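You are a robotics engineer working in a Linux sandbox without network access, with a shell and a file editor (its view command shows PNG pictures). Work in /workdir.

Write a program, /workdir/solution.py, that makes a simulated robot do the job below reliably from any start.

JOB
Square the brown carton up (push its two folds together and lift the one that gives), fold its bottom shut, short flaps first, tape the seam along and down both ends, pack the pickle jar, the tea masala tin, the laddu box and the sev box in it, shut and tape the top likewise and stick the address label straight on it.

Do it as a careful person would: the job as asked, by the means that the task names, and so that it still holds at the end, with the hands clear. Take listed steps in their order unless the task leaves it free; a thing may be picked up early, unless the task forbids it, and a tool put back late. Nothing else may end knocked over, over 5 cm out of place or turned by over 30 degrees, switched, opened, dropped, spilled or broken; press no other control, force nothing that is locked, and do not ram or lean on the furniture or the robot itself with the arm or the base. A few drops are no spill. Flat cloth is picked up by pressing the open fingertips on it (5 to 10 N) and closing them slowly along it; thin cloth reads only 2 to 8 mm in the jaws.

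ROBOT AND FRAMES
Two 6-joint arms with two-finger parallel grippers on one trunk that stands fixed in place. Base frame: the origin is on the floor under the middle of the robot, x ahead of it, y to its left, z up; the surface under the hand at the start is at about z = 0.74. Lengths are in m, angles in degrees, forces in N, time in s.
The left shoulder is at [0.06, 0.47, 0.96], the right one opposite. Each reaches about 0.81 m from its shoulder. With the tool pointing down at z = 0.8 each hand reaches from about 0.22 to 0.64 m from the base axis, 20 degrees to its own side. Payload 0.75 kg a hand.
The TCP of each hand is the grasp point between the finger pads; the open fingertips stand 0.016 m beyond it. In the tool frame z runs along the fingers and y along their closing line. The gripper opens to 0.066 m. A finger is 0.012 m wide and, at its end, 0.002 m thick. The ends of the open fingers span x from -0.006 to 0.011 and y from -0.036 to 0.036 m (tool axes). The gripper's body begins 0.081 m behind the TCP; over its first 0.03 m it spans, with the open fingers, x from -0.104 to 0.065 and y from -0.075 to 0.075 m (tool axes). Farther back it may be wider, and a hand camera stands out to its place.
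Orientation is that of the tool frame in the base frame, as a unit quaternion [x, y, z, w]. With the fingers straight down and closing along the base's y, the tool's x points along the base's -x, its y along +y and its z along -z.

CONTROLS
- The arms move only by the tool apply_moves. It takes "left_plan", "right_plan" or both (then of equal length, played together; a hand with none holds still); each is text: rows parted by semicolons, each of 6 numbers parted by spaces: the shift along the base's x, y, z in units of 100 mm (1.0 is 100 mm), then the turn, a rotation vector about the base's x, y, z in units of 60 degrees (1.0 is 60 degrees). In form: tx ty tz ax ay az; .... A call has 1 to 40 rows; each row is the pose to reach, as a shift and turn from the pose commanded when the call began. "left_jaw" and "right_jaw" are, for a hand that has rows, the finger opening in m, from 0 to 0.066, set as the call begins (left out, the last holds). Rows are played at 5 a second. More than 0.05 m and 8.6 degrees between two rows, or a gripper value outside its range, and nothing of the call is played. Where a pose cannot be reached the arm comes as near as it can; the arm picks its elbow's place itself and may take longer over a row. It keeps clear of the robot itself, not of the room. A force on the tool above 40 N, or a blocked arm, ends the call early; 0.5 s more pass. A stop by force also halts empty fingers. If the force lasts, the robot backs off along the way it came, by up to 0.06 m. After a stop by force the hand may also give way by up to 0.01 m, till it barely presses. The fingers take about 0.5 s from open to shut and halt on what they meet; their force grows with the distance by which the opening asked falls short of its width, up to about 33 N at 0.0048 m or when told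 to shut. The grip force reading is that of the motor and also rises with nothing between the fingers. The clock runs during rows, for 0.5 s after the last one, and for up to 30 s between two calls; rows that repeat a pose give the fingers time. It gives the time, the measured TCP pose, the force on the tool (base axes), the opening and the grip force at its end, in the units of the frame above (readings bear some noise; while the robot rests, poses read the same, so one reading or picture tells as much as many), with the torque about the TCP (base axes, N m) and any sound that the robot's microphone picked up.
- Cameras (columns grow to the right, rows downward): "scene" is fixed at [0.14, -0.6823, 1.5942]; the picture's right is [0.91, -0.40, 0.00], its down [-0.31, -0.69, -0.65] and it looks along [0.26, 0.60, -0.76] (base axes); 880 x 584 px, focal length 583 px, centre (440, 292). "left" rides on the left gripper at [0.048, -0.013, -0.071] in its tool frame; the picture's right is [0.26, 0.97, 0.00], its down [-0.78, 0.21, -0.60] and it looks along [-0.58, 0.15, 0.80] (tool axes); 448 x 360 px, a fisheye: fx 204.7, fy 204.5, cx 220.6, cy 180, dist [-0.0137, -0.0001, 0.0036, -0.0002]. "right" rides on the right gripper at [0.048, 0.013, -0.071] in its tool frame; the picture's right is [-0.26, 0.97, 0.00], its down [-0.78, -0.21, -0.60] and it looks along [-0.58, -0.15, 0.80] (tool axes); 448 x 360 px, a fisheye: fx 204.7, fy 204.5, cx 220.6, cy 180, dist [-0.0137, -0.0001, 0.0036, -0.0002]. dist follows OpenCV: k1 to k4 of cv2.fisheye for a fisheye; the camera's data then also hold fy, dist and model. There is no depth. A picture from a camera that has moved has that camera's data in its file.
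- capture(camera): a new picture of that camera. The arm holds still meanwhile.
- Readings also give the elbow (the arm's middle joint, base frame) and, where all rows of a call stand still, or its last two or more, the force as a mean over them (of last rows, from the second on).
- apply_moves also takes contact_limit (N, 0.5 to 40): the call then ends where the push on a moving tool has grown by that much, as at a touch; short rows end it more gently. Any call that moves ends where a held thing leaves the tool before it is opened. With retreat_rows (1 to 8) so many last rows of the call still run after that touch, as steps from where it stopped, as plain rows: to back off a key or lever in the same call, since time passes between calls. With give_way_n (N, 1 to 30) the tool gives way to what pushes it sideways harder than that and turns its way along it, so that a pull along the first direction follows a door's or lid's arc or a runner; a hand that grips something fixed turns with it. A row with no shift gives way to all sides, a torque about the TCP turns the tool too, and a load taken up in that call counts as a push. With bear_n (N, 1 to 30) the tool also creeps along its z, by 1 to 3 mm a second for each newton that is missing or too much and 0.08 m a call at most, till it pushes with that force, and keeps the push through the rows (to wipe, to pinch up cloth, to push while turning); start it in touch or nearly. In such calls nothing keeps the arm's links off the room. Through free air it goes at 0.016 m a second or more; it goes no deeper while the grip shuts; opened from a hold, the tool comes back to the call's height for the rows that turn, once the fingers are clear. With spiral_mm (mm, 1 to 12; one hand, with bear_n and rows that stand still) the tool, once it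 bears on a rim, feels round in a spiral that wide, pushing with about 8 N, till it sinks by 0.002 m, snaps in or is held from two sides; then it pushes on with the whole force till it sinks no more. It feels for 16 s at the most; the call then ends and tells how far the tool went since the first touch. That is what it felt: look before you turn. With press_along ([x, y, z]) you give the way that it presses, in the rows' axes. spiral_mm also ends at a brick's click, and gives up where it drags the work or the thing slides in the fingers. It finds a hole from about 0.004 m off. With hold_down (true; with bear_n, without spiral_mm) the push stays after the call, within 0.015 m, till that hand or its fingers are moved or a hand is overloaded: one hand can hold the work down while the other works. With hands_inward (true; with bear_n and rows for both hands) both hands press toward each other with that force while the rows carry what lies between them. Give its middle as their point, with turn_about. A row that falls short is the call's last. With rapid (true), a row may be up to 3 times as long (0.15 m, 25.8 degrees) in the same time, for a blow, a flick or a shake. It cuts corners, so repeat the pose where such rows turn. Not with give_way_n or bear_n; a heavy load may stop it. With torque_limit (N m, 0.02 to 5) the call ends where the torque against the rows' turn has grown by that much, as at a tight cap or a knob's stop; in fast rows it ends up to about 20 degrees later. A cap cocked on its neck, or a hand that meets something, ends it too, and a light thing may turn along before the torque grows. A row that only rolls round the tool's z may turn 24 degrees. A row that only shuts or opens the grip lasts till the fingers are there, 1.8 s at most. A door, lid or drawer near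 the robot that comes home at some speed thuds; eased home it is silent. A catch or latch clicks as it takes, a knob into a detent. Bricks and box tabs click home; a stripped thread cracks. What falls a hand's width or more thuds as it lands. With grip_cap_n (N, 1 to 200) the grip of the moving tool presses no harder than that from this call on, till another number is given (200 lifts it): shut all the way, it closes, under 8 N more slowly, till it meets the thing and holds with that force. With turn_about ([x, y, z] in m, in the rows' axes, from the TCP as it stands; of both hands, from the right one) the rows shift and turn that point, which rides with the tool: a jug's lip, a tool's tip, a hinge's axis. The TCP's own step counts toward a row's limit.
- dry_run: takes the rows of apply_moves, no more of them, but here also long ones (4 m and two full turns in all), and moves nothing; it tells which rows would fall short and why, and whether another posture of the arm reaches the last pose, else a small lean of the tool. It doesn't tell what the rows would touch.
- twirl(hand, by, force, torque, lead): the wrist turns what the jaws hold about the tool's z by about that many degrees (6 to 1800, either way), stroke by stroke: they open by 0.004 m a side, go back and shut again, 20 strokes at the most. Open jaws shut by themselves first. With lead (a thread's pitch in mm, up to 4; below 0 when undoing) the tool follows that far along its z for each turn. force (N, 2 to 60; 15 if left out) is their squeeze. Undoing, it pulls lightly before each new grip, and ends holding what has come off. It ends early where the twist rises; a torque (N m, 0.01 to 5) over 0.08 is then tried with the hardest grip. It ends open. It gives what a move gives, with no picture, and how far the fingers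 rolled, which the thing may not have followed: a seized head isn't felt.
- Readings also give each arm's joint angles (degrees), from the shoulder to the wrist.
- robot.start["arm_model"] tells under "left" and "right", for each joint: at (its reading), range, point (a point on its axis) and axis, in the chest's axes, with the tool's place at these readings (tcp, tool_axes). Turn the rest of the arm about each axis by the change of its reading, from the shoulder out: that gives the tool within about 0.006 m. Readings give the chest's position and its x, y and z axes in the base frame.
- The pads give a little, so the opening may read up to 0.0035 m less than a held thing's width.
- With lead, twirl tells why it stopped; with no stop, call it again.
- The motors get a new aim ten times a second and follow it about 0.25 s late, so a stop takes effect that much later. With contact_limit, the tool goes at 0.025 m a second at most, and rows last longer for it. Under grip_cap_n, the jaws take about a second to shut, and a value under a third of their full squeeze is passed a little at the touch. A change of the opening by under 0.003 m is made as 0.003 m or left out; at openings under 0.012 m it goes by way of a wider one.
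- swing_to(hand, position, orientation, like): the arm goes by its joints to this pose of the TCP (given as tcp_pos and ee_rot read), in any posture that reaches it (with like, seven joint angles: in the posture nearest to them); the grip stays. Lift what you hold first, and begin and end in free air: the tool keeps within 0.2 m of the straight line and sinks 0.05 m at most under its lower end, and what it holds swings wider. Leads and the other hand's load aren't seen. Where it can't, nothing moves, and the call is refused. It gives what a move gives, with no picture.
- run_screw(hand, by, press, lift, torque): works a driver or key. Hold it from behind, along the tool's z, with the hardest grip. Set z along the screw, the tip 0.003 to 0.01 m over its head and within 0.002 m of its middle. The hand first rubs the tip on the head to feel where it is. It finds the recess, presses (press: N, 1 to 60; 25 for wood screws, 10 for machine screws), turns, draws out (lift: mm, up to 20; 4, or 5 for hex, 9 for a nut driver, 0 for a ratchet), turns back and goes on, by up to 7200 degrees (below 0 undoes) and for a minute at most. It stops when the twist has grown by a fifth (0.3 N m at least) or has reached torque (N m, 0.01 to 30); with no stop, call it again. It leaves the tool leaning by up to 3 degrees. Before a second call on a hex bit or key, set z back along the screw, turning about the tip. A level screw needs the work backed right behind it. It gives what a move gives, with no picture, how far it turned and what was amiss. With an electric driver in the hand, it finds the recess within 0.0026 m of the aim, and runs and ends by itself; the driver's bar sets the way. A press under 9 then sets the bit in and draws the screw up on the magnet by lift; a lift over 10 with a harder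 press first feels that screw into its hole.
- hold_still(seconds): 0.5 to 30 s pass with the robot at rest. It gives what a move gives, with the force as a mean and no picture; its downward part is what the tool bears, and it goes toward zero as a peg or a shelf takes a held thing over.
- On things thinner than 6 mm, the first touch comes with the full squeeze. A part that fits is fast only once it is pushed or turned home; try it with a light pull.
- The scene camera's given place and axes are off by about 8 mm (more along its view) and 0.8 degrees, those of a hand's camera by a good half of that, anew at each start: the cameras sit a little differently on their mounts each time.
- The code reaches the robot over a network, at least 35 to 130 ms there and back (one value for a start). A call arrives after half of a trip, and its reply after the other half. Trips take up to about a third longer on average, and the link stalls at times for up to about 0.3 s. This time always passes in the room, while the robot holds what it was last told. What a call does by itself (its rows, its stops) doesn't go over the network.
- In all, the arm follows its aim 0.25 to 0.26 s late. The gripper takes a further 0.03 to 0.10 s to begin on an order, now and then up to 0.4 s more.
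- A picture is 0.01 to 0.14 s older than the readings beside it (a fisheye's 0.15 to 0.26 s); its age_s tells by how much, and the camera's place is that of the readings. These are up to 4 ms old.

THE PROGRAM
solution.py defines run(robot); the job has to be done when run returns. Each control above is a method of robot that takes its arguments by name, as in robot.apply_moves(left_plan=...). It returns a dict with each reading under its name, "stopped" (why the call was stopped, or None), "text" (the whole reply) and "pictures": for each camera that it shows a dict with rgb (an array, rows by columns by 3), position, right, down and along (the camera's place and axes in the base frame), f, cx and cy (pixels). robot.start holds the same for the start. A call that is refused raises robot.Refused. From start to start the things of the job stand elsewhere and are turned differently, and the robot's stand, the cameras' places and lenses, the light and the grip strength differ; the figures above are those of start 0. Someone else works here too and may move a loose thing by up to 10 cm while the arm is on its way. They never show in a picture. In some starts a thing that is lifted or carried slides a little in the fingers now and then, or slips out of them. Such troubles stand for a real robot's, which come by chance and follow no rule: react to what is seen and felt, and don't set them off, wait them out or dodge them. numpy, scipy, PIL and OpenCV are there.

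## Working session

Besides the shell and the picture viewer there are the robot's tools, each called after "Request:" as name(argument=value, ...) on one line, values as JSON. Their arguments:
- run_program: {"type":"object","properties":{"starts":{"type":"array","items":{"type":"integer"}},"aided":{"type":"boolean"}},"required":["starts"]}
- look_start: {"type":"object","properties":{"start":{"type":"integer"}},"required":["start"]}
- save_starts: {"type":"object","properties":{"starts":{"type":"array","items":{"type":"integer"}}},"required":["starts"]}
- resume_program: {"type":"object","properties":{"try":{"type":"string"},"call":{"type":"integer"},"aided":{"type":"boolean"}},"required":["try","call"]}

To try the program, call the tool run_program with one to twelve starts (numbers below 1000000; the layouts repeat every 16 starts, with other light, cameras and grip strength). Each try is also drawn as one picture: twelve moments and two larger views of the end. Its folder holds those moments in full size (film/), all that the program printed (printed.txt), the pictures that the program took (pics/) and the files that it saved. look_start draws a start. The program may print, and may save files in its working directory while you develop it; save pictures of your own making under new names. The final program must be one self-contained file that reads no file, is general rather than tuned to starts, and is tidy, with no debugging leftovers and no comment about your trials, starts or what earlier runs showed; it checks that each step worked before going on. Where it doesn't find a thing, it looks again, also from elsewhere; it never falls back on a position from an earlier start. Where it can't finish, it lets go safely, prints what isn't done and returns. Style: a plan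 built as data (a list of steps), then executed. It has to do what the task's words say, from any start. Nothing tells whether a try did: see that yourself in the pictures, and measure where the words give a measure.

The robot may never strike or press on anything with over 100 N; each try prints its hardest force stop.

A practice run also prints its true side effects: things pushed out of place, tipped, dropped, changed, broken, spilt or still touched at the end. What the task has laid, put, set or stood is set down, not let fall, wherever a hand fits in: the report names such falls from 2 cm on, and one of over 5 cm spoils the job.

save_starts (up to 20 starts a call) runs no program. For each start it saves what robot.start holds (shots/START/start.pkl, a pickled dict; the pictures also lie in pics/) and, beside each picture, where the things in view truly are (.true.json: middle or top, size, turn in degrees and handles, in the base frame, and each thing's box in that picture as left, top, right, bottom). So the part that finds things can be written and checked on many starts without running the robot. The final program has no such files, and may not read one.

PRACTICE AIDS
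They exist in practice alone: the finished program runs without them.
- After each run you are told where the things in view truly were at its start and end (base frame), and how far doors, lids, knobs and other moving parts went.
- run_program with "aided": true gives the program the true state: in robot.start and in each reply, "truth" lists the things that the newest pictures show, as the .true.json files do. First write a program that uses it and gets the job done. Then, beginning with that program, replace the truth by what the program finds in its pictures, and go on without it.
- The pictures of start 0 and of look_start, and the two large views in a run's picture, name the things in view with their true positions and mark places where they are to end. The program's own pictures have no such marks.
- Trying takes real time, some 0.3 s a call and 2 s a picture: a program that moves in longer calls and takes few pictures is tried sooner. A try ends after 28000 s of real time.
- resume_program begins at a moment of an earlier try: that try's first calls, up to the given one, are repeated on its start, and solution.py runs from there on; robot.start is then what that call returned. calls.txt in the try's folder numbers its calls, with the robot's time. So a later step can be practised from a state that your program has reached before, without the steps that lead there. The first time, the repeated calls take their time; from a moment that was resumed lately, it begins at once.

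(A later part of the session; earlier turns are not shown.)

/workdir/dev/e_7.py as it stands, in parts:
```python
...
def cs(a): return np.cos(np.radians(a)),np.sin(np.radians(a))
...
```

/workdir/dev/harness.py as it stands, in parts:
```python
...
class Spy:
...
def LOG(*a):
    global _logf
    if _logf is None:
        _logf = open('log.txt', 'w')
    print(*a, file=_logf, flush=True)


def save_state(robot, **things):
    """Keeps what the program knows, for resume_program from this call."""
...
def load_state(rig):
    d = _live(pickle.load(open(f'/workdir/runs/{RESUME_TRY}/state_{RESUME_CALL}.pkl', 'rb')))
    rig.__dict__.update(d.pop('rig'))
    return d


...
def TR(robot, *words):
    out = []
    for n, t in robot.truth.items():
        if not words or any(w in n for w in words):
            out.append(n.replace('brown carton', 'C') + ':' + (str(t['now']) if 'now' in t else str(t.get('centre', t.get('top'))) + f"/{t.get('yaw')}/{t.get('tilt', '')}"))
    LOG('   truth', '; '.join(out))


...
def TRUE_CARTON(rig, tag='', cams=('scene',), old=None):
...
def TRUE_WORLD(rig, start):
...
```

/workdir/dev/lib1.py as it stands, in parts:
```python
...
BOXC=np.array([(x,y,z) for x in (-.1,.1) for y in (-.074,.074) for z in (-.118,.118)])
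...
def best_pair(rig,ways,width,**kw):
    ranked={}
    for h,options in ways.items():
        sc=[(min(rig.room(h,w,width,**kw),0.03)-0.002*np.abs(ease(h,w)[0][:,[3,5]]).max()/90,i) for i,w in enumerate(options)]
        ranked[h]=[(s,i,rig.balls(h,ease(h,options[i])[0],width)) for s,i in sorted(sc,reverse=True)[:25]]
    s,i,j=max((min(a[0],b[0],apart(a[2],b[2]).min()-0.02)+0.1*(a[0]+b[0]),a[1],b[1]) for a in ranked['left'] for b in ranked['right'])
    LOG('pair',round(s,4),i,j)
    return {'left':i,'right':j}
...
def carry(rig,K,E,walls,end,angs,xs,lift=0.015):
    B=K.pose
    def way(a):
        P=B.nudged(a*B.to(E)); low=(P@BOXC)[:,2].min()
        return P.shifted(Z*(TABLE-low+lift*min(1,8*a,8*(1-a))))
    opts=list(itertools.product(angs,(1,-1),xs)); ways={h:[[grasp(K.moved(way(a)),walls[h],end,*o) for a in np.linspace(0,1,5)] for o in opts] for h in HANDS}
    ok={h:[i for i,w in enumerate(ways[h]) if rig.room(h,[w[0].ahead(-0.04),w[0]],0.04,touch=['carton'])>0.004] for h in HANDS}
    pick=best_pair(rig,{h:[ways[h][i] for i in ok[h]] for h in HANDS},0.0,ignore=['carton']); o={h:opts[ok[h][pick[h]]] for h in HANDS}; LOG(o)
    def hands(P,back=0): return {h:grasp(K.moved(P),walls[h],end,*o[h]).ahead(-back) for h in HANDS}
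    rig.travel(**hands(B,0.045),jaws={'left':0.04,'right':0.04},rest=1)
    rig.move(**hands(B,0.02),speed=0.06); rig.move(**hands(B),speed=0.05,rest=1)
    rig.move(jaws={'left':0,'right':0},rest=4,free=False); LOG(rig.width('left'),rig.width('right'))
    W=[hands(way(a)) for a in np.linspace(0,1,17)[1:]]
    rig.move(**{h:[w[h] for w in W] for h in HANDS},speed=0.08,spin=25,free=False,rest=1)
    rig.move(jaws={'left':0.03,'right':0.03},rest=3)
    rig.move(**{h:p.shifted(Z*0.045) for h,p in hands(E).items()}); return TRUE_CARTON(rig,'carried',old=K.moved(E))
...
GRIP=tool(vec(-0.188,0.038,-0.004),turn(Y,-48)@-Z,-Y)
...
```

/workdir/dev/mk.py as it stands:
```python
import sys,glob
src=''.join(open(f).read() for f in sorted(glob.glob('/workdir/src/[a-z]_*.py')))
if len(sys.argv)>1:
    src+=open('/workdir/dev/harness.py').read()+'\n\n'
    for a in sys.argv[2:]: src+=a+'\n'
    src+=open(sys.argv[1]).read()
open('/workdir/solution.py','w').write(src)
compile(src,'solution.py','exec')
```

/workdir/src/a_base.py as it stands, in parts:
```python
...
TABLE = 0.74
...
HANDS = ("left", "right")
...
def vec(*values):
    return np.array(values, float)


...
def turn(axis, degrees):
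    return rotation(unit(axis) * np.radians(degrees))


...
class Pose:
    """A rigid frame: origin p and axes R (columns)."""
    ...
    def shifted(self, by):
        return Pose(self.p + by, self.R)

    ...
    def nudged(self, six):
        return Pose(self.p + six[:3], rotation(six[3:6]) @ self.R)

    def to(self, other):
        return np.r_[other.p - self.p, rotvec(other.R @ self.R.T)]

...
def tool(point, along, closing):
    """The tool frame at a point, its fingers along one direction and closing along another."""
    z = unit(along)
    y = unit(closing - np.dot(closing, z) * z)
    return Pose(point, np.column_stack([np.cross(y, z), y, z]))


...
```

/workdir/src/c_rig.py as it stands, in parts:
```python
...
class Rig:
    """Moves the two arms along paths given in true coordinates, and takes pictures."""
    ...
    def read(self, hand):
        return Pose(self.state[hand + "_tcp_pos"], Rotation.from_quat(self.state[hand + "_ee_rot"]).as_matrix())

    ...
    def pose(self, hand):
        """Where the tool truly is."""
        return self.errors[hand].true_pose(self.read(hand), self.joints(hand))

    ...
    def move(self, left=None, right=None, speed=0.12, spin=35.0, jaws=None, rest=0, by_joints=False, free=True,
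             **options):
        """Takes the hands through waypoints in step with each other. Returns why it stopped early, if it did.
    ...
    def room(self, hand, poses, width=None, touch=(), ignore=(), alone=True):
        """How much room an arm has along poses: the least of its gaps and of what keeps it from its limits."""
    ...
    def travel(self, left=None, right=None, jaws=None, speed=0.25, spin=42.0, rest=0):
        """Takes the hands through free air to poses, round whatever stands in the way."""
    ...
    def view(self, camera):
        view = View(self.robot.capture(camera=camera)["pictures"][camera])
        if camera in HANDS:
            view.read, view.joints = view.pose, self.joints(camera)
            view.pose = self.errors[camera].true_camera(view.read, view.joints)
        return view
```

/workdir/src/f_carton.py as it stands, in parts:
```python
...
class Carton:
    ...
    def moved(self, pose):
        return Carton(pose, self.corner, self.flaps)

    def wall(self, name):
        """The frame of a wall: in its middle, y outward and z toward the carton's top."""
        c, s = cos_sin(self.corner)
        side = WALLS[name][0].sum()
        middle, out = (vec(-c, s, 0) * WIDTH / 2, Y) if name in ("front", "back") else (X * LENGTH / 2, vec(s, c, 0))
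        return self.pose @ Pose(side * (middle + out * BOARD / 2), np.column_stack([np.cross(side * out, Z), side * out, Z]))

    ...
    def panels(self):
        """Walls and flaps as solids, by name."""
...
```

View /workdir/tmp/a.png

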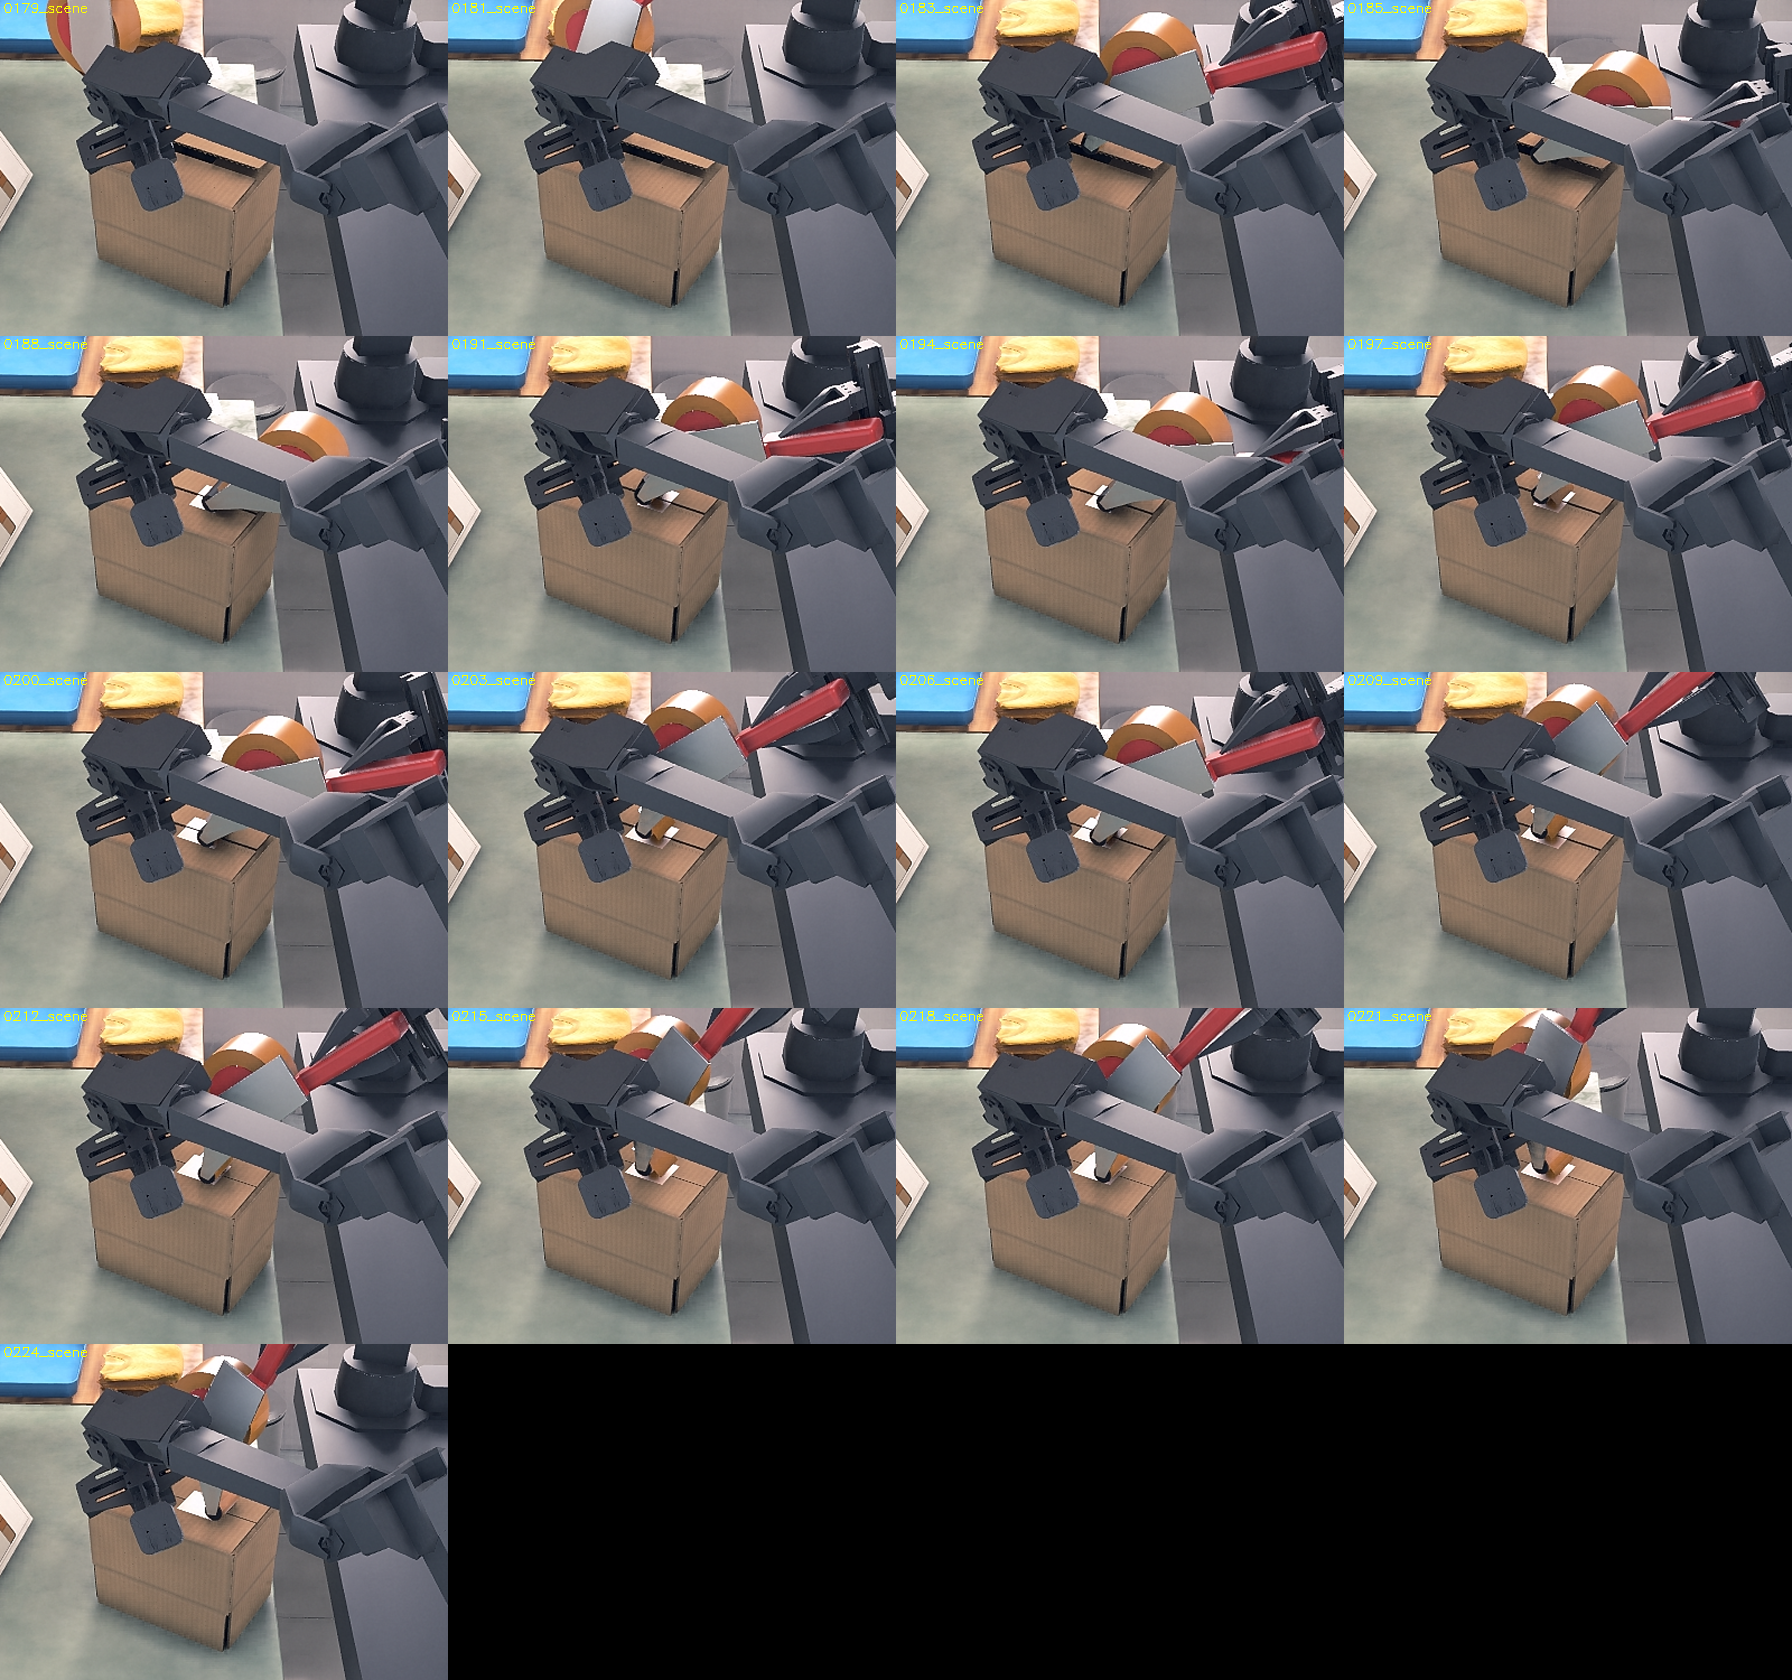

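```bash
cd /workdir
for f in 14 16 17 18 19 21; do echo "--- e_$f"; cat dev/e_$f.py; done; cat dev/fake.py dev/gunlib.py
```

```text
--- e_14
exec(open('/workdir/dev/lib1.py').read())
import itertools
def run(robot):
    robot=Spy(robot); rig=Rig(robot); S=load_state(rig); B=S['B']; TRUE_WORLD(rig,1)
    rig.solids['carton']=list(Carton(B).panels().values())
    E=Pose((0.37,0.0,TABLE+0.118),np.column_stack([-Y,-X,-Z]))
    def way(a):
        P=B.nudged(a*B.to(E)); low=(P@BOXC)[:,2].min()
        return P.shifted(Z*(TABLE-low+0.02*min(1,8*a,8*(1-a))))
    P={}
    for h in HANDS:
        def score(o):
            g=[pinch(way(a),h,*o) for a in np.linspace(0,1,7)]
            return min(rig.room(h,[g[0].ahead(-0.04),g[0]],0.04,touch=['carton']),rig.room(h,g,0.0,ignore=['carton']))
        P[h]=max(itertools.product((25,30,35,40,45),[-1],(1,-1),(-0.03,-0.015,0,0.015)),key=score); LOG(h,P[h],score(P[h]))
    def hands(B,back=0): return {h:pinch(B,h,*P[h]).ahead(-back) for h in HANDS}
    rig.travel(**hands(B,0.04),jaws={'left':0.04,'right':0.04},rest=1)
    rig.move(**hands(B,0.02),speed=0.05); rig.move(**hands(B),speed=0.05,rest=1)
    rig.move(jaws={'left':0,'right':0},rest=4,free=False); TRUE_CARTON(rig,'pinched'); LOG(rig.width('left'),rig.width('right'))
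    save_state(robot,rig=rig,B=B)
    rig.move(**hands(B.shifted(Z*0.06)),speed=0.06,rest=3,free=False); TRUE_CARTON(rig,'lift'); LOG([rig.force(h) for h in HANDS])
    rig.move(**hands(B.shifted(Z*0.03)),speed=0.06,rest=3,free=False); LOG([rig.force(h) for h in HANDS])
    W=[hands(way(a)) for a in np.linspace(0,1,17)[2:]]
    rig.move(**{h:[w[h] for w in W[:7]] for h in HANDS},speed=0.08,spin=25,free=False); TRUE_CARTON(rig,'half')
    rig.move(**{h:[w[h] for w in W[7:]] for h in HANDS},speed=0.08,spin=25,free=False,rest=1); TRUE_CARTON(rig,'down')
    rig.move(jaws={'left':0.03,'right':0.03},rest=3)
    rig.move(**{h:p.shifted(Z*0.04-X*0.03) for h,p in hands(E).items()}); K=TRUE_CARTON(rig,'free')
    save_state(robot,rig=rig,K=K)
--- e_16
exec(open('/workdir/dev/lib1.py').read())
def run(robot):
    robot=Spy(robot); rig=Rig(robot); S=load_state(rig); K=S['K']
    E=Pose((0.39,-0.04,TABLE+0.118),turn(Z,-30)@turn(X,180))
    K=carry(rig,K,E,{'left':'left','right':'right'},'bottom',range(-60,61,15),(-0.03,0,0.03))
    save_state(robot,rig=rig,K=K)
    K=fold(rig,K,{'left':'left','right':'right'},'bottom',[(-20,0.055,0),(0,0.055,0),(30,0.055,0),(60,0.048,0),(90,0.035,0),(110,0.034,0.002),(126,0.034,0.005)],10,leans=(-5,5,15,25))
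    save_state(robot,rig=rig,K=K)
    K=fold(rig,K,{'left':'back','right':'front'},'bottom',[(-20,0.055,0),(0,0.055,0),(15,0.055,0),(25,0.055,0),(40,0.055,0),(70,0.05,0),(90,0.045,0.005)],8,xs=(-0.04,-0.02,0,0.02,0.04))
    save_state(robot,rig=rig,K=K)
--- e_17
exec(open('/workdir/dev/lib1.py').read())
def bent(K,end,**a): return Carton(K.pose,K.corner,{**K.flaps,**{(w,end):v for w,v in a.items()}})
def top_frame(K,end):
    """on the long flaps' hinge level, x along the seam toward the robot's right, z up"""
    x=K.pose.R[:,0]*np.sign(-K.pose.R[1,0]); x=unit(x*vec(1,1,0))
    return Pose(K.pose@(ENDS[end]*0.048*Z),np.column_stack([x,np.cross(Z,x),Z]))
def wedge(F,hand,tilt,sway,flip,y):
    s=-SIDE[hand]; R=turn(X,sway)@turn(Y,s*tilt)
    tip=vec(-s*0.049,y,-0.007)
    return F@tool(tip+R@vec(s*0.034,0,0.016),R@-Z,R@X*flip)
def run(robot):
    robot=Spy(robot); rig=Rig(robot); S=load_state(rig); K=S['K']; end='bottom'; F=top_frame(K,end)
    best=[]
    for holder in HANDS:
        for A in ('front','back'):
            pin=other(holder); K2=bent(K,end,**{A:38})
            rig.solids['carton']=[s for n,s in K.panels().items() if n not in (('left',end),('right',end))]+[K2.panels()[A,end]]
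            o1=list(itertools.product((24,28,32),range(-30,31,10),(1,-1),(-0.02,-0.01,0,0.01,0.02)))
            w1=[[wedge(F,holder,*o).shifted(Z*z) for z in (0.09,0.05,0)] for o in o1]
            r1=sorted([(min(rig.room(holder,w,0.066),0.02),i) for i,w in enumerate(w1)],reverse=True)[:20]
            rig.solids['carton']=[s for n,s in bent(K,end,left=90,right=90).panels().items() if n!=(A,end)]
            o2=list(itertools.product(range(-60,61,15),(1,-1),(-0.08,-0.06,-0.04,0.04,0.06,0.08)))
            w2=[[grasp(K,A,end,*o).ahead(-0.04)]+[grasp(bent(K,end,**{A:a}),A,end,*o) for a in (0,19,38)] for o in o2]
            r2=sorted([(min(rig.room(pin,w[:2],0.03),rig.room(pin,w[1:],0.004),0.02),i) for i,w in enumerate(w2)],reverse=True)[:60]
            b1={i:rig.balls(holder,ease(holder,w1[i])[0],0.066) for _,i in r1}; b2={i:rig.balls(pin,ease(pin,w2[i][1:])[0],0.004) for _,i in r2}
            c=max((min(s1,s2,apart(b1[i][:,None],b2[j][None]).min()-0.015)+0.1*(s1+s2),i,j) for s1,i in r1 for s2,j in r2)
            LOG(holder,A,round(c[0],4),o1[c[1]],o2[c[2]],round(r1[0][0],4),round(r2[0][0],4))
            best.append((c[0],holder,A,w1[c[1]],o2[c[2]],w2[c[2]]))
    _,holder,A,w1,o2,w2=max(best,key=lambda b:b[0]); pin=other(holder)
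    rig.solids['carton']=list(K.panels().values())
    rig.travel(**{holder:w1[0],pin:w2[0]},jaws={holder:0.066,pin:0.03},rest=1)
    rig.move(**{pin:w2[1]},speed=0.05,rest=1); rig.move(jaws={pin:0},rest=4,free=False); LOG(rig.width(pin))
    rig.move(**{holder:w1[1:]},speed=0.06,rest=1,free=False); TRUE_CARTON(rig,'wedge',old=K)
    rig.move(**{pin:[grasp(bent(K,end,**{A:a}),A,end,*o2) for a in (10,20,30,38)]},spin=20,rest=1,free=False); TRUE_CARTON(rig,'38',old=K)
    rig.move(**{holder:w1[1::-1]},speed=0.08,rest=1); K2=TRUE_CARTON(rig,'out',old=bent(K,end,**{A:38,'left':88,'right':88}))
    save_state(robot,rig=rig,K=K2,A=A,pin=pin,o2=o2)
--- e_18
exec(open('/workdir/dev/lib1.py').read())
def run(robot):
    robot=Spy(robot); rig=Rig(robot); S=load_state(rig); K=S['K']; end='bottom'; F=top_frame(K,end); o2=S['o2']
    stops=[(-20,0.055,0),(0,0.055,0),(20,0.055,0),(40,0.055,0),(65,0.05,0),(90,0.04,0.002),(90,0.04,0.005)]
    W=push_options(rig,K,'right','front',end,stops,(-0.02,0,0.02,0.04))
    rig.travel(right=W[0],jaws={'right':0})
    for k in (2,4,6):
        rig.move(right=W[k-1:k+1],speed=0.06,free=False,rest=1); K=TRUE_CARTON(rig,str(stops[k]),old=bent(K,end,front=stops[k][0]))
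    g=rig.goal('left')
    rig.move(left=[grasp(bent(K,end,back=15),'back',end,*o2)],jaws={'left':0.03},rest=1)
    rig.move(left=rig.goal('left').ahead(-0.085)); K=TRUE_CARTON(rig,'released',old=bent(K,end,back=0))
    V=push_options(rig,K,'left','back',end,stops,(0,-0.02,-0.04,-0.06))
    rig.travel(left=V[0],jaws={'left':0})
    for k in (2,4,6):
        rig.move(left=V[k-1:k+1],speed=0.06,free=False,rest=1); K=TRUE_CARTON(rig,str(stops[k]),old=bent(K,end,back=stops[k][0]))
    rig.state=robot.hold_still(seconds=6)
    rig.move(left=V[5:2:-1]+[V[2].ahead(-0.03)],right=W[5:2:-1]+[W[2].ahead(-0.03)],speed=0.08,rest=1)
    K=TRUE_CARTON(rig,'rest',old=bent(K,end,back=42,front=42))
    save_state(robot,rig=rig,K=K)
--- e_19
exec(open('/workdir/dev/lib1.py').read())
def run(robot):
    robot=Spy(robot); rig=Rig(robot); S=load_state(rig); K=S['K']; end='bottom'; F=top_frame(K,end)
    T,G=TRUE_WORLD(rig,1); H=G@GRIP; Gh=GRIP.inv()
    rig.move(left=rig.goal('left').shifted(Z*0.06),right=rig.goal('right').shifted(Z*0.06))
    rig.travel(left=parked('left'),right=H.shifted(Z*0.09),jaws={'right':0.05,'left':0.066})
    rig.move(right=H.shifted(Z*0.03),rest=1); rig.move(right=H,speed=0.05,rest=1)
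    rig.move(jaws={'right':0},rest=5,free=False)
    rig.move(right=H.shifted(Z*0.06),speed=0.06,rest=1); rig.view('right'); gun_truth(robot,rig,Gh)
    del rig.solids['gun']; rig.load['right']=np.c_[Gh@GUN_BALLS[:,:3],GUN_BALLS[:,3]]
    rig.travel(right=gun_at(F,0.16,0.0,-5)@GRIP,speed=0.15,spin=30,rest=1); rig.view('right'); h,d=gun_truth(robot,rig,Gh)
    Rs=[turn(Y,-le)@turn(Z,fl)@tool(vec(0,0,0),-Z,Y).R for le in (20,30,40,50) for fl in (0,180)]
    ways=[[press_pose(F,0.0,0,z,R) for z in (0.07,0.03,-0.012)] for R in Rs]
    sc=[rig.room('left',w,0.066,touch=['carton'],alone=False) for w in ways]; LOG(np.round(sc,3)); W=ways[int(np.argmax(sc))]
    rig.travel(left=W[0],jaws={'left':0.066},rest=1); rig.move(left=W[1:],speed=0.05,rest=2,free=False)
    K=TRUE_CARTON(rig,'held',old=bent(K,end,front=90,back=90,left=90,right=90)); rig.view('left')
    save_state(robot,rig=rig,K=K,G=G,W=W)
    F=top_frame(K,end)
    def go(tag,*pts,**k):
        rig.move(right=[gun_at(F,*p)@GRIP for p in pts],speed=0.04,rest=1,free=False,**k); LOG(tag,((F.inv()@rig.pose('right')@Gh).p*1000).round(0)); TRUE_CARTON(rig,tag,old=K,cams=('scene','left')); gun_truth(robot,rig,Gh)
    go('down',(0.14,-0.05,-5))
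    go('press',(0.109,-0.05,-5))
    go('up',(0.109,-0.004,-5))
    go('corner',(0.107,0.001,-2),(0.103,0.002,0),(0.07,0.002,0))
    LOG([t for t in robot.fresh if 'tape' in t['name']], robot.last['text'][-300:])
    save_state(robot,rig=rig,K=K,G=G,W=W)
--- e_21
exec(open('/workdir/dev/lib1.py').read())
def run(robot):
    robot=Spy(robot); rig=Rig(robot); S=load_state(rig); K=S['K']; end='bottom'; F=top_frame(K,end); W=S['W']
    rig.view('right'); grip=(TRUE_GUN(rig)@ROLLER).inv()@rig.pose('right'); LOG(grip.p)
    def P(pts): return [gun_at(F,*p)@grip for p in pts]
    def go(tag,*pts,free=False,cams=('scene',),**k):
        rig.move(right=P(pts),speed=0.04,spin=20,rest=1,free=free,**k)
        for c in cams: rig.view(c)
        gunlog(rig,F,tag)
    go('near',(0.145,-0.045,-8),free=True)
    go('near',(0.13,-0.052,-8),free=True)
    go('press',(0.097,-0.052,-10))
    go('up',(0.097,-0.028,-10))
    go('up',(0.097,-0.01,-10))
    go('corner',(0.108,0.004,-6),(0.109,0.012,-3),(0.100,0.009,0))
    go('top',(0.09,0.006,0),(0.07,0.005,0))
    rest=[(0.0,0.005,22),(-0.09,0.005,52),(-0.112,0.006,57),(-0.12,0.002,58),(-0.116,-0.008,58),(-0.108,-0.02,58),(-0.108,-0.05,58),(-0.111,-0.052,35)]
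    sweep=rig.balls('right',ease('right',P([(0.07,0.005,0),(0.035,0.005,11),(-0.045,0.005,37)]+rest))[0]); LOG('ease',ease('right',P(rest))[1])
    V=anchor_way(rig,K,F,sweep,(0.0,0.04,0.08),(0.052,))
    rig.move(left=W[1],speed=0.06)
    rig.travel(left=V[0],jaws={'left':0},speed=0.15); rig.move(left=V[1:],speed=0.05,rest=1,free=False); K=TRUE_CARTON(rig,'anchor',old=K)
    save_state(robot,rig=rig,K=K,G=S['G'],V=V,grip=grip)
    go('end',*rest[:2]); go('round',*rest[2:4]); go('round',*rest[4:6]); go('down',rest[6]); TRUE_CARTON(rig,'down',old=K)
    save_state(robot,rig=rig,K=K,G=S['G'],V=V,grip=grip)
    go('tilt',(-0.108,-0.05,47)); go('tilt',(-0.111,-0.05,38)); go('tilt',(-0.115,-0.05,30))
    go('away',(-0.15,-0.05,40)); go('away',(-0.16,0.05,40),free=True)
    rig.move(left=V[0]); rig.travel(right=S['G'].shifted(Z*0.15)@GRIP,speed=0.15,spin=30); K=TRUE_CARTON(rig,'done',old=K)
    save_state(robot,rig=rig,K=K,G=S['G'],V=V,grip=grip)
    inspect(rig,F,[((0,0,0),(0,0,-1),0.2),((-0.1,0,-0.02),(1,-0.2,-0.9),0.17),((0.1,0,-0.02),(-0.35,-0.6,-0.8),0.17),((0.1,0,-0.02),(-0.3,-0.3,-1),0.17)])
# runs solution.py against an ideal kinematic robot (no contacts, blank pictures), to catch path errors before a real try
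import sys,os,pickle,glob,numpy as np
from scipy.spatial.transform import Rotation
g={'__name__':'sol','FAKE':True}; os.makedirs('/workdir/tmp/fake',exist_ok=True); os.chdir('/workdir/tmp/fake')
exec(compile(open('/workdir/solution.py').read(),'solution.py','exec'),g)
def readlog(run):
    out=[];f=open(run+'/log.pkl','rb')
    while True:
        try: out.append(pickle.load(f))
        except EOFError: return out
class Fake:
    class Refused(Exception): pass
    def __init__(s):
        st=g['RESUME_TRY'].split('start')[1] if 'RESUME_TRY' in g else '0'
        s.start=pickle.load(open(f'/workdir/shots/{int(st)%16}/start.pkl','rb')); s.pics=s.start['pictures']; s.truth=[]
        if 'RESUME_TRY' in g:
            L=[r for r in readlog('/workdir/runs/'+g['RESUME_TRY']) if r['n']<=g['RESUME_CALL']]
            s.start={**s.start,**L[-1]['state']}
            T={t['name']:t for r in L for t in r['reply'].get('truth',[]) or []}; s.truth=list(T.values()); s.start['truth']=s.truth
        s.st={k:v for k,v in s.start.items() if k!='pictures'}; s.st['stopped']=None; s.st['text']=''; s.rows=0
    def apply_moves(s,**k):
        for h in ('left','right'):
            if h+'_jaw' in k: s.st[h+'_width']=k[h+'_jaw']
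            if h+'_plan' not in k: continue
            rows=np.array([r.split() for r in k[h+'_plan'].split(';')],float)/np.repeat([10,3/np.pi],3)
            P=g['Pose'](s.st[h+'_tcp_pos'],Rotation.from_quat(s.st[h+'_ee_rot']).as_matrix()); q=np.delete(s.st[h+'_joint angles'],2)
            P=getattr(s,h,P)
            for r in rows: Q=P.nudged(r); q=g['joints_for'](h,Q)[0]
            setattr(s,h,Q); s.st[h+'_tcp_pos']=list(Q.p); s.st[h+'_ee_rot']=list(Rotation.from_matrix(Q.R).as_quat()); s.st[h+'_joint angles']=list(np.insert(q,2,0))
        s.st['time_s']+=len(rows)/5+0.5
        return dict(s.st)
    def capture(s,camera): return dict(pictures={camera:s.pics[camera]},truth=s.truth)
    def hold_still(s,seconds): return dict(s.st)
f=Fake(); t0=f.st['time_s']; g['run'](f); print('fake ok, sim s',round(f.st['time_s']-t0))
def gun_truth(robot,rig,Gh):
    if 'red tape gun' not in robot.truth or globals().get('FAKE'): return 0,0
    t=robot.truth['red tape gun']; T=rig.pose('right')
    h=T.inv()@np.array(t['handles'][0]); c=T.inv()@np.array(t['centre']); d=c-h
    e=Gh.R.T@d
    LOG('  gun: handle err',((Gh.inv()@h-vec(-0.233,0.038,0))*1000).round(0),'yaw',round(heading(e)-10.3,1),'pitch',np.degrees(np.arctan2(e[2],e[0])).round(1),'w',rig.width('right'),'F',rig.force('right'),rig.state['right_torque'])
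    return h,d
```

```bash
cd /workdir; cat >> dev/lib1.py <<'E'
def box_points(K): return np.array([s.pose@(s.half*vec(*c)) for s in K.moved(Pose()).panels().values() for c in itertools.product((-1,1),repeat=3)])
def carry_way(K,E,lift):
    B=K.pose; pts=box_points(K)
    def way(a):
        P=B.nudged(a*B.to(E)); low=(P@pts)[:,2].min()
        return P.shifted(Z*(TABLE-low+lift*min(1,8*a,8*(1-a))))
    return way
def hug_pose(K,wall,tail,lean,flip,gap,dz=0.0):
    W=K.wall(wall); t=turn(Y,tail)@Z
    z=-(cs(lean)[0]*Y+cs(lean)[1]*t); T=tool(vec(0,0.002+gap,dz),z,np.cross(Y,t)*flip)
    low=-0.006 if T.R[:,0]@Y>0 else 0.008
    return W@T.shifted(T.R@vec(-low,0,-0.016))
def hug(rig,K,E,walls,pen=0.018):
    way=carry_way(K,E,0.02)
    opts=list(itertools.product(range(0,360,15),(40,50,60),(1,-1)))
    ways={h:[[hug_pose(K.moved(way(a)),walls[h],*o,0) for a in np.linspace(0,1,5)] for o in opts] for h in HANDS}
    ok={h:[i for i,w in enumerate(ways[h]) if rig.room(h,[hug_pose(K,walls[h],*opts[i],0.03),w[0]],0.06,touch=['carton'])>0.002] for h in HANDS}
    pick=best_pair(rig,{h:[ways[h][i] for i in ok[h]] for h in HANDS},0.06,ignore=['carton']); o={h:opts[ok[h][pick[h]]] for h in HANDS}; LOG(o)
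    def hands(P,gap): return {h:hug_pose(K.moved(P),walls[h],*o[h],gap) for h in HANDS}
    rig.travel(**hands(K.pose,0.03),jaws={'left':0.06,'right':0.06},rest=1)
    rig.move(**hands(K.pose,0.008),speed=0.05,rest=1)
    rig.move(**hands(K.pose,-pen),speed=0.03,rest=2,free=False); TRUE_CARTON(rig,'hugged',old=K)
    W=[hands(way(a),-pen) for a in np.linspace(0,1,17)[1:]]
    rig.move(**{h:[w[h] for w in W[:2]] for h in HANDS},speed=0.05,spin=25,free=False,rest=1); TRUE_CARTON(rig,'lifted',old=K)
    rig.move(**{h:[w[h] for w in W[2:8]] for h in HANDS},speed=0.08,spin=25,free=False); TRUE_CARTON(rig,'half',old=K)
    rig.move(**{h:[w[h] for w in W[8:]] for h in HANDS},speed=0.08,spin=25,free=False,rest=1); TRUE_CARTON(rig,'down',old=K)
    rig.move(**hands(way(1),0.03),speed=0.05); return TRUE_CARTON(rig,'free',old=K.moved(way(1)))
E
python3 - <<'E'
s=open('/workdir/dev/lib1.py').read()
s=s.replace("""    B=K.pose
    def way(a):
        P=B.nudged(a*B.to(E)); low=(P@BOXC)[:,2].min()
        return P.shifted(Z*(TABLE-low+lift*min(1,8*a,8*(1-a))))
    opts=list(itertools.product(angs""","""    B=K.pose; way=carry_way(K,E,lift); E=way(1)
    opts=list(itertools.product(angs""")
open('/workdir/dev/lib1.py','w').write(s)
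E
cat > dev/e_23.py <<'E'
exec(open('/workdir/dev/lib1.py').read())
def run(robot):
    robot=Spy(robot); rig=Rig(robot); S=load_state(rig); K=S['K']; G=S['G']; H=G@GRIP
    LOG(K.pose.p,K.pose.R,K.flaps)
    rig.move(right=H.shifted(Z*0.05),rest=1); rig.move(right=H,speed=0.04,rest=1,free=False)
    rig.move(jaws={'right':0.05},rest=3); rig.load['right']=np.zeros((0,4)); rig.move(right=H.shifted(Z*0.1)); rig.view('right'); TR(robot,'gun')
    TRUE_WORLD(rig,1); K=TRUE_CARTON(rig,'start',old=K); save_state(robot,rig=rig,K=K)
    walls={'left':'left','right':'right'}
    E=Pose((0.43,0.0,0.8),np.column_stack([-Y,Z,-X]))
    K=hug(rig,K,E,walls); save_state(robot,rig=rig,K=K)
    E=Pose((0.40,0.05,0.8),turn(Z,-90))
    K=carry(rig,K,E,walls,'top',range(-60,61,10),(-0.03,-0.015,0,0.015,0.03)); save_state(robot,rig=rig,K=K)
E
python3 dev/mk.py dev/e_23.py 'RESUME_CALL=199' "RESUME_TRY='044_start1'" && python3 dev/fake.py; cat tmp/fake/log.txt | cut -c1-170 | grep -v " mv"
```

```text
[ 0.3845 -0.0502  0.859 ] [[ 0.877  -0.4805 -0.0004]
 [-0.4805 -0.877   0.0002]
 [-0.0004 -0.     -1.    ]] {('front', 'bottom'): 89.5, ('front', 'top'): 1.6, ('back', 'bottom'): 90.0, ('back', 'top'): 1.0, ('left', 'bottom'): 89.7, ('left', 'top'): 
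   truth red tape gun:[0.45, -0.296, 0.913]/-12.0/11
  K start [205] [ 0.384 -0.05   0.859] x -28.7 -0.0 zup 180.0 th 89.8 bottom:90,90,90,90 top:2?,1,0?,0?
== state saved at call 205  t 361.0
pair 0.0215 3 13
{'left': (135, 60, 1), 'right': (240, 60, -1)}
  K hugged [209] [ 0.384 -0.05   0.859] x -28.7 -0.0 zup 180.0 th 89.8 bottom:90,90,90,90 top:2?,1,0?,0?
  K lifted [211] [ 0.384 -0.05   0.859] x -28.7 -0.0 zup 180.0 th 89.8 bottom:90,90,90,90 top:2?,1,0?,0?
  K half [213] [ 0.384 -0.05   0.859] x -28.7 -0.0 zup 180.0 th 89.8 bottom:90,90,90,90 top:2?,1,0?,0?
  K down [215] [ 0.384 -0.05   0.859] x -28.7 -0.0 zup 180.0 th 89.8 bottom:90,90,90,90 top:2?,1,0?,0?
  K free [217] [ 0.384 -0.05   0.859] x -28.7 -0.0 zup 180.0 th 89.8 bottom:90,90,90,90 top:2?,1,0?,0?
== state saved at call 217  t 381.1
pair -0.1296 1 18
{'left': (30, 1, 0.03), 'right': (-40, -1, 0.015)}
0.0 0.0Traceback (most recent call last):
  File "/workdir/dev/fake.py", line 34, in <module>
    f=Fake(); t0=f.st['time_s']; g['run'](f); print('fake ok, sim s',round(f.st['time_s']-t0))
                                 ~~~~~~~~^^^
  File "solution.py", line 945, in run
    K=carry(rig,K,E,walls,'top',range(-60,61,10),(-0.03,-0.015,0,0.015,0.03)); save_state(robot,rig=rig,K=K)
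  File "<string>", line 43, in carry
  File "solution.py", line 330, in move
    rows = self._orders(self._paced(ways, min(speed / 5, 0.04), min(spin / 5, 7.0), by_joints))
                        ~~~~~~~~~~~^^^^^^^^^^^^^^^^^^^^^^^^^^^^^^^^^^^^^^^^^^^^^^^^^^^^^^^^^^^
  File "solution.py", line 453, in _paced
    raise Failure(f"the {hand} arm can't follow its path {q.round(0)} {spare:.3f}")
sol.Failure: the right arm can't follow its path [ 43.  67.  15.  28. 122.  53.] 0.000
```

```bash
cd /workdir; sed -i 's/E=Pose((0.40,0.05,0.8)/E=Pose((0.375,0.02,0.8)/' dev/e_23.py; python3 dev/mk.py dev/e_23.py 'RESUME_CALL=199' "RESUME_TRY='044_start1'" && python3 dev/fake.py; cat tmp/fake/log.txt | cut -c1-170 | grep -v " mv" | tail -5
```

```text
fake ok, sim s 44
pair 0.0227 1 18
{'left': (30, 1, 0.03), 'right': (-40, -1, 0.015)}
0.0 0.0
  K carried [225] [ 0.384 -0.05   0.859] x -28.7 -0.0 zup 180.0 th 89.8 bottom:90,90,90,90 top:2?,1,0?,0?
== state saved at call 225  t 398.40000000000003
```

Request:
resume_program(try="044_start1", call=199, aided=true)

```text
start 1: the program crashed; ended at 386 s after 18 calls; force stops 2, the hardest at 42 N; side effects: parcel back bottom is still touched; picture: runs/047_start1/film.png
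truly, at the start (base frame, m): brown carton middle [0.427, 0.05, 0.742], turned -91.0 degrees; pickle jar middle [0.53, 0.464, 0.78], turned -54.0 degrees; brown carton inside top [0.384, 0.051, 0.813], turned -91.0 degrees; tea masala tin middle [0.576, 0.379, 0.779], turned -68.0 degrees; laddu box middle [0.44, 0.415, 0.764], turned -59.0 degrees; sev box middle [0.486, 0.33, 0.766], turned -59.0 degrees; address label middle [0.382, -0.46, 0.815], turned -82.0 degrees; brown carton back bottom flap middle [0.34, -0.088, 0.751], turned to 0.0 degrees (shut 90.0, open 0.0); brown carton front bottom flap middle [0.343, 0.052, 0.742], turned to 0.0 degrees (shut 90.0, open 0.0); brown carton back wall middle [0.424, -0.09, 0.751], turned to 178.0 degrees (shut 90.0, open 0.0); brown carton left bottom flap middle [0.347, 0.087, 0.748], turned to 0.0 degrees (shut 90.0, open 0.0); brown carton left wall middle [0.427, 0.085, 0.748], turned to 2.0 degrees (shut 90.0, open 0.0); brown carton back top flap middle [0.508, -0.091, 0.751], turned to 0.0 degrees (shut 90.0, open 0.0); brown carton front top flap middle [0.51, 0.049, 0.742], turned to 0.0 degrees (shut 90.0, open 0.0); brown carton left top flap middle [0.507, 0.084, 0.748], turned to 0.0 degrees (shut 90.0, open 0.0); yellow tray middle [0.505, 0.395, 0.746], turned -62.0 degrees
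truly, at the end (base frame, m): brown carton middle [0.388, -0.037, 0.865], turned -58.0 degrees; pickle jar middle [0.53, 0.464, 0.78], turned -54.0 degrees; brown carton inside top [0.451, 0.003, 0.903], turned -58.0 degrees; tea masala tin middle [0.576, 0.379, 0.779], turned -68.0 degrees; laddu box middle [0.44, 0.415, 0.764], turned -59.0 degrees; sev box middle [0.486, 0.33, 0.766], turned -59.0 degrees; address label middle [0.382, -0.46, 0.815], turned -82.0 degrees; brown carton left bottom flap middle [0.414, 0.063, 0.904], turned to 90.0 degrees (shut 90.0, open 0.0); brown carton left wall middle [0.394, 0.092, 0.86], turned to 89.8 degrees (shut 90.0, open 0.0); brown carton back bottom flap middle [0.482, 0.022, 0.906], turned to 90.3 degrees (shut 90.0, open 0.0); brown carton right wall middle [0.506, -0.09, 0.862], turned to 89.8 degrees (shut 90.0, open 0.0); brown carton right top flap middle [0.501, -0.093, 0.782], turned to 1.2 degrees (shut 90.0, open 0.0); brown carton front bottom flap middle [0.421, -0.016, 0.911], turned to 89.4 degrees (shut 90.0, open 0.0); brown carton right bottom flap middle [0.489, -0.058, 0.905], turned to 90.0 degrees (shut 90.0, open 0.0); brown carton back wall middle [0.511, 0.038, 0.857], turned to 90.2 degrees (shut 90.0, open 0.0); brown carton front top flap middle [0.384, -0.04, 0.781], turned to -1.2 degrees (shut 90.0, open 0.0)
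truly, parts that move: brown carton back bottom flap turns from 90 (shut) to 0 (open) degrees: 0 at the start, 0 to 90.3 on the way, 90.3 at the end; brown carton front bottom flap turns from 90 (shut) to 0 (open) degrees: 0 at the start, 0 to 89.5 on the way, 89.4 at the end; brown carton back wall turns from 90 (shut) to 0 (open) degrees: 178 at the start, 90.2 to 178 on the way, 90.2 at the end; brown carton left bottom flap turns from 90 (shut) to 0 (open) degrees: 0 at the start, 0 to 90 on the way, 90 at the end; brown carton left wall turns from 90 (shut) to 0 (open) degrees: 2 at the start, 2 to 89.8 on the way, 89.8 at the end; brown carton back top flap turns from 90 (shut) to 0 (open) degrees: 0 at the start, 0 to 1 on the way, 1 at the end; brown carton front top flap turns from 90 (shut) to 0 (open) degrees: 0 at the start, -1.2 to 0 on the way, -1.2 at the end; brown carton left top flap turns from 90 (shut) to 0 (open) degrees: 0 at the start, 0 to 0 on the way, -0 at the end
Traceback (most recent call last):
  File "solution.py", line 945, in run
    K=carry(rig,K,E,walls,'top',range(-60,61,10),(-0.03,-0.015,0,0.015,0.03)); save_state(robot,rig=rig,K=K)
  File "<string>", line 37, in carry
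  File "<string>", line 27, in best_pair
ValueError: max() iterable argument is empty
```

```bash
cd /workdir; cat $(ls -d runs/*|tail -1)/log.txt | cut -c1-170; cd dev;  python3 show.py -k scene -crop 200,0,760,330 -c 3 -s 0.9
```

```text
[ 0.3845 -0.0502  0.859 ] [[ 0.877  -0.4805 -0.0004]
 [-0.4805 -0.877   0.0002]
 [-0.0004 -0.     -1.    ]] {('front', 'bottom'): 89.5, ('front', 'top'): 1.6, ('back', 'bottom'): 90.0, ('back', 'top'): 1.0, ('left', 'bottom'): 89.7, ('left', 'top'): 
   mv 200 ('r', [-4, -1, 2, 0, 0, 1], [0, 0, -3])
   mv 201 ('r', [8, 3, 9, 0, -2, 0], [-8, -4, 16])
   mv 202 ('r', [8, 2, 9, 0, -2, 0], [-1, 0, 0])
   mv 203 ('r', [4, 2, 3, 0, -1, 0], [-2, 0, -3])
   truth red tape gun:[0.463, -0.285, 0.769]/-8.0/0
  K start [205] [ 0.384 -0.05   0.859] x -28.7 0.0 zup 180.0 th 89.8 bottom:90,90,90,90 top:2?,1?,0?,0?
== state saved at call 205  t 362.9
pair 0.0215 3 13
{'left': (135, 60, 1), 'right': (240, 60, -1)}
   mv 206 ('l', [-2, 1, -7, 2, 1, 0], [1, -1, 2]) ('r', [-1, 1, -7, -1, 2, 0], [-4, -2, 1])
   mv 207 ('l', [1, -2, -2, 0, 0, 0], [-1, 2, 0]) ('r', [0, 1, 0, 0, 0, 0], [5, 1, -2])
   mv 208 ('l', [-15, 2, -5, 1, 1, 0], [-12, 12, 0]) ('r', [16, -13, 4, 0, -1, -3], [16, -5, -2])
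  K hugged [209] [ 0.388 -0.05   0.859] x -30.3 -0.0 zup 180.0 th 89.8 bottom:90,90,90,90 top:2?,1?,0,0
   mv 210 ('l', [-12, 0, -4, 1, 1, -1], [-7, -1, -1]) ('r', [18, -14, 3, 0, -2, -2], [9, -7, -2])
  K lifted [211] [ 0.393 -0.044  0.862] x -32.1 -1.7 zup 178.3 th 89.8 bottom:89,90,90,90 top:2?,1?,0,0
   mv 212 ('l', [-2, 2, 4, 0, 1, 1], [0, 1, -1]) ('r', [2, -2, 3, 0, -1, 1], [-2, -2, 1])
  K half [213] [ 0.405 -0.011  0.859] x -66.3 0.0 zup 180.0 th 89.8 bottom:89,90,90,90 top:2?,1?,0,0
  [214] stopped: stopped in row 10 (left hand): the force on the tool passed its limit at 42 N (the readings are from after the stop); the commanded pose is now the measu
  K down [215] [ 0.425 -0.001  0.861] x -71.0 -0.0 zup 175.7 th 89.8 bottom:89,90,90,90 top:-1,1?,0?,1
  [216] stopped: stopped in row 11 (left hand): the force on the tool passed its limit at 42 N (the readings are from after the stop); the commanded pose is now the measu
  K free [217] [0.449 0.001 0.861] x -58.6 0.4 zup 176.8 th 89.8 bottom:89,90,90,90 top:-1,1?,0?,1
== state saved at call 217  t 386.1
/workdir/runs/047_start1 6
```

View /workdir/tmp/a.png

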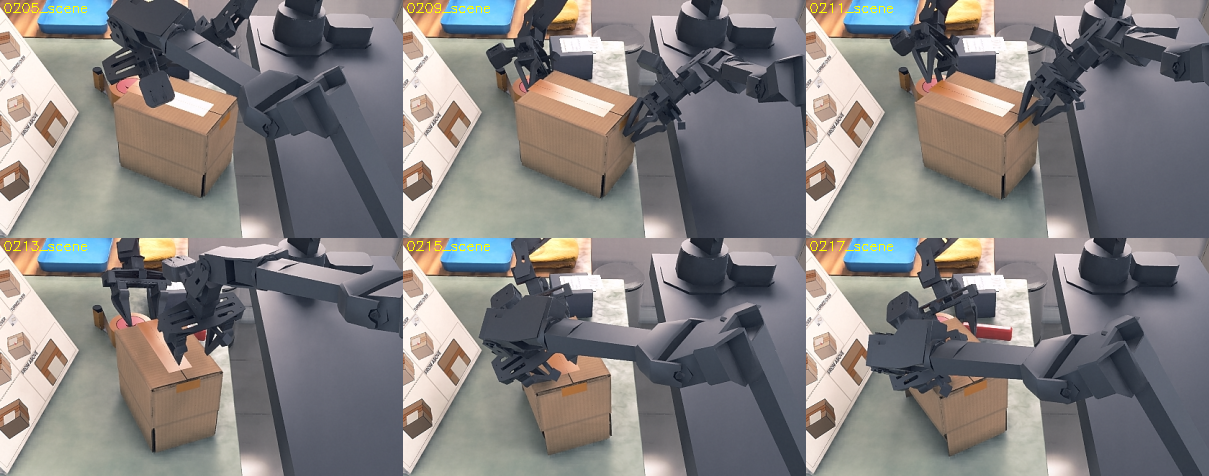

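```bash
cd /workdir/dev; cat util.py; python3 show.py -k scene -crop 400,30,660,240 -c 2 -s 2.6 -a 209 -b 211
```

```text
import sys,json,pickle,glob,os
sys.path.insert(0,'/workdir/src')
import numpy as np, cv2
from PIL import Image
np.set_printoptions(precision=4,suppress=True,linewidth=200)
def load_src(files=None):
    g={}
    for f in sorted(glob.glob('/workdir/src/[a-z]_*.py')):
        if files and os.path.basename(f)[0] not in files: continue
        exec(compile(open(f).read(),f,'exec'),g)
    g={k:v for k,v in g.items() if not k.startswith('__')}
    return g
def loadpic(path):
    d=json.load(open(path[:-4]+'.json')); d['rgb']=np.array(Image.open(path).convert('RGB')); return d
def truth(start):
    T={}
    for c in ['scene','left','right']:
        for t in json.load(open(f'/workdir/shots/{start}/pics/000_{c}.true.json'))['things']: T[t['name']]=t
    return T
def sheet(ims,cols,path,scale=1.0):
    ims=[np.array(Image.open(i).convert('RGB')) if isinstance(i,str) else i for i in ims]
    ims=[cv2.resize(i,None,fx=scale,fy=scale,interpolation=cv2.INTER_CUBIC if scale>1 else cv2.INTER_AREA) if scale!=1 else i for i in ims]
    h=max(i.shape[0] for i in ims); w=max(i.shape[1] for i in ims)
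    rows=(len(ims)+cols-1)//cols
    W=np.zeros((rows*h,cols*w,3),np.uint8)
    for k,i in enumerate(ims):
        if i.ndim==2: i=np.dstack([i]*3)
        W[k//cols*h:k//cols*h+i.shape[0],k%cols*w:k%cols*w+i.shape[1]]=i
    Image.fromarray(W).save(path)
def draw(view,segs,s=2,col=(0,255,0),im=None,pose=None):
    if im is None: im=cv2.resize(view.rgb,None,fx=s,fy=s,interpolation=cv2.INTER_CUBIC)
    for a,b in segs:
        P=np.linspace(a,b,12); q=(view.project(P,pose)+0.5)*s-0.5
        cv2.polylines(im,[np.round(np.clip(q,-1e4,1e4)*16).astype(np.int32)],False,col,1,cv2.LINE_AA,4)
    return im
def lastrun(k=1): return sorted(glob.glob('/workdir/runs/*'),key=lambda p:(int(os.path.basename(p).split('_')[0]),os.path.getmtime(p)))[-k]
def live(o,G):
    if isinstance(o,dict):
        d={k:live(v,G) for k,v in o.items() if k!='__cls__'}
        if '__cls__' in o:
            obj=object.__new__(G[o['__cls__']]); obj.__dict__.update(d); return obj
        return d
    if isinstance(o,(list,tuple)): return type(o)(live(v,G) for v in o)
    return o
def views(run,G):
    return {os.path.basename(f)[:-4]:live(pickle.load(open(f,'rb')),G) for f in sorted(glob.glob(run+'/v/*.pkl'))}
/workdir/runs/047_start1 2
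```

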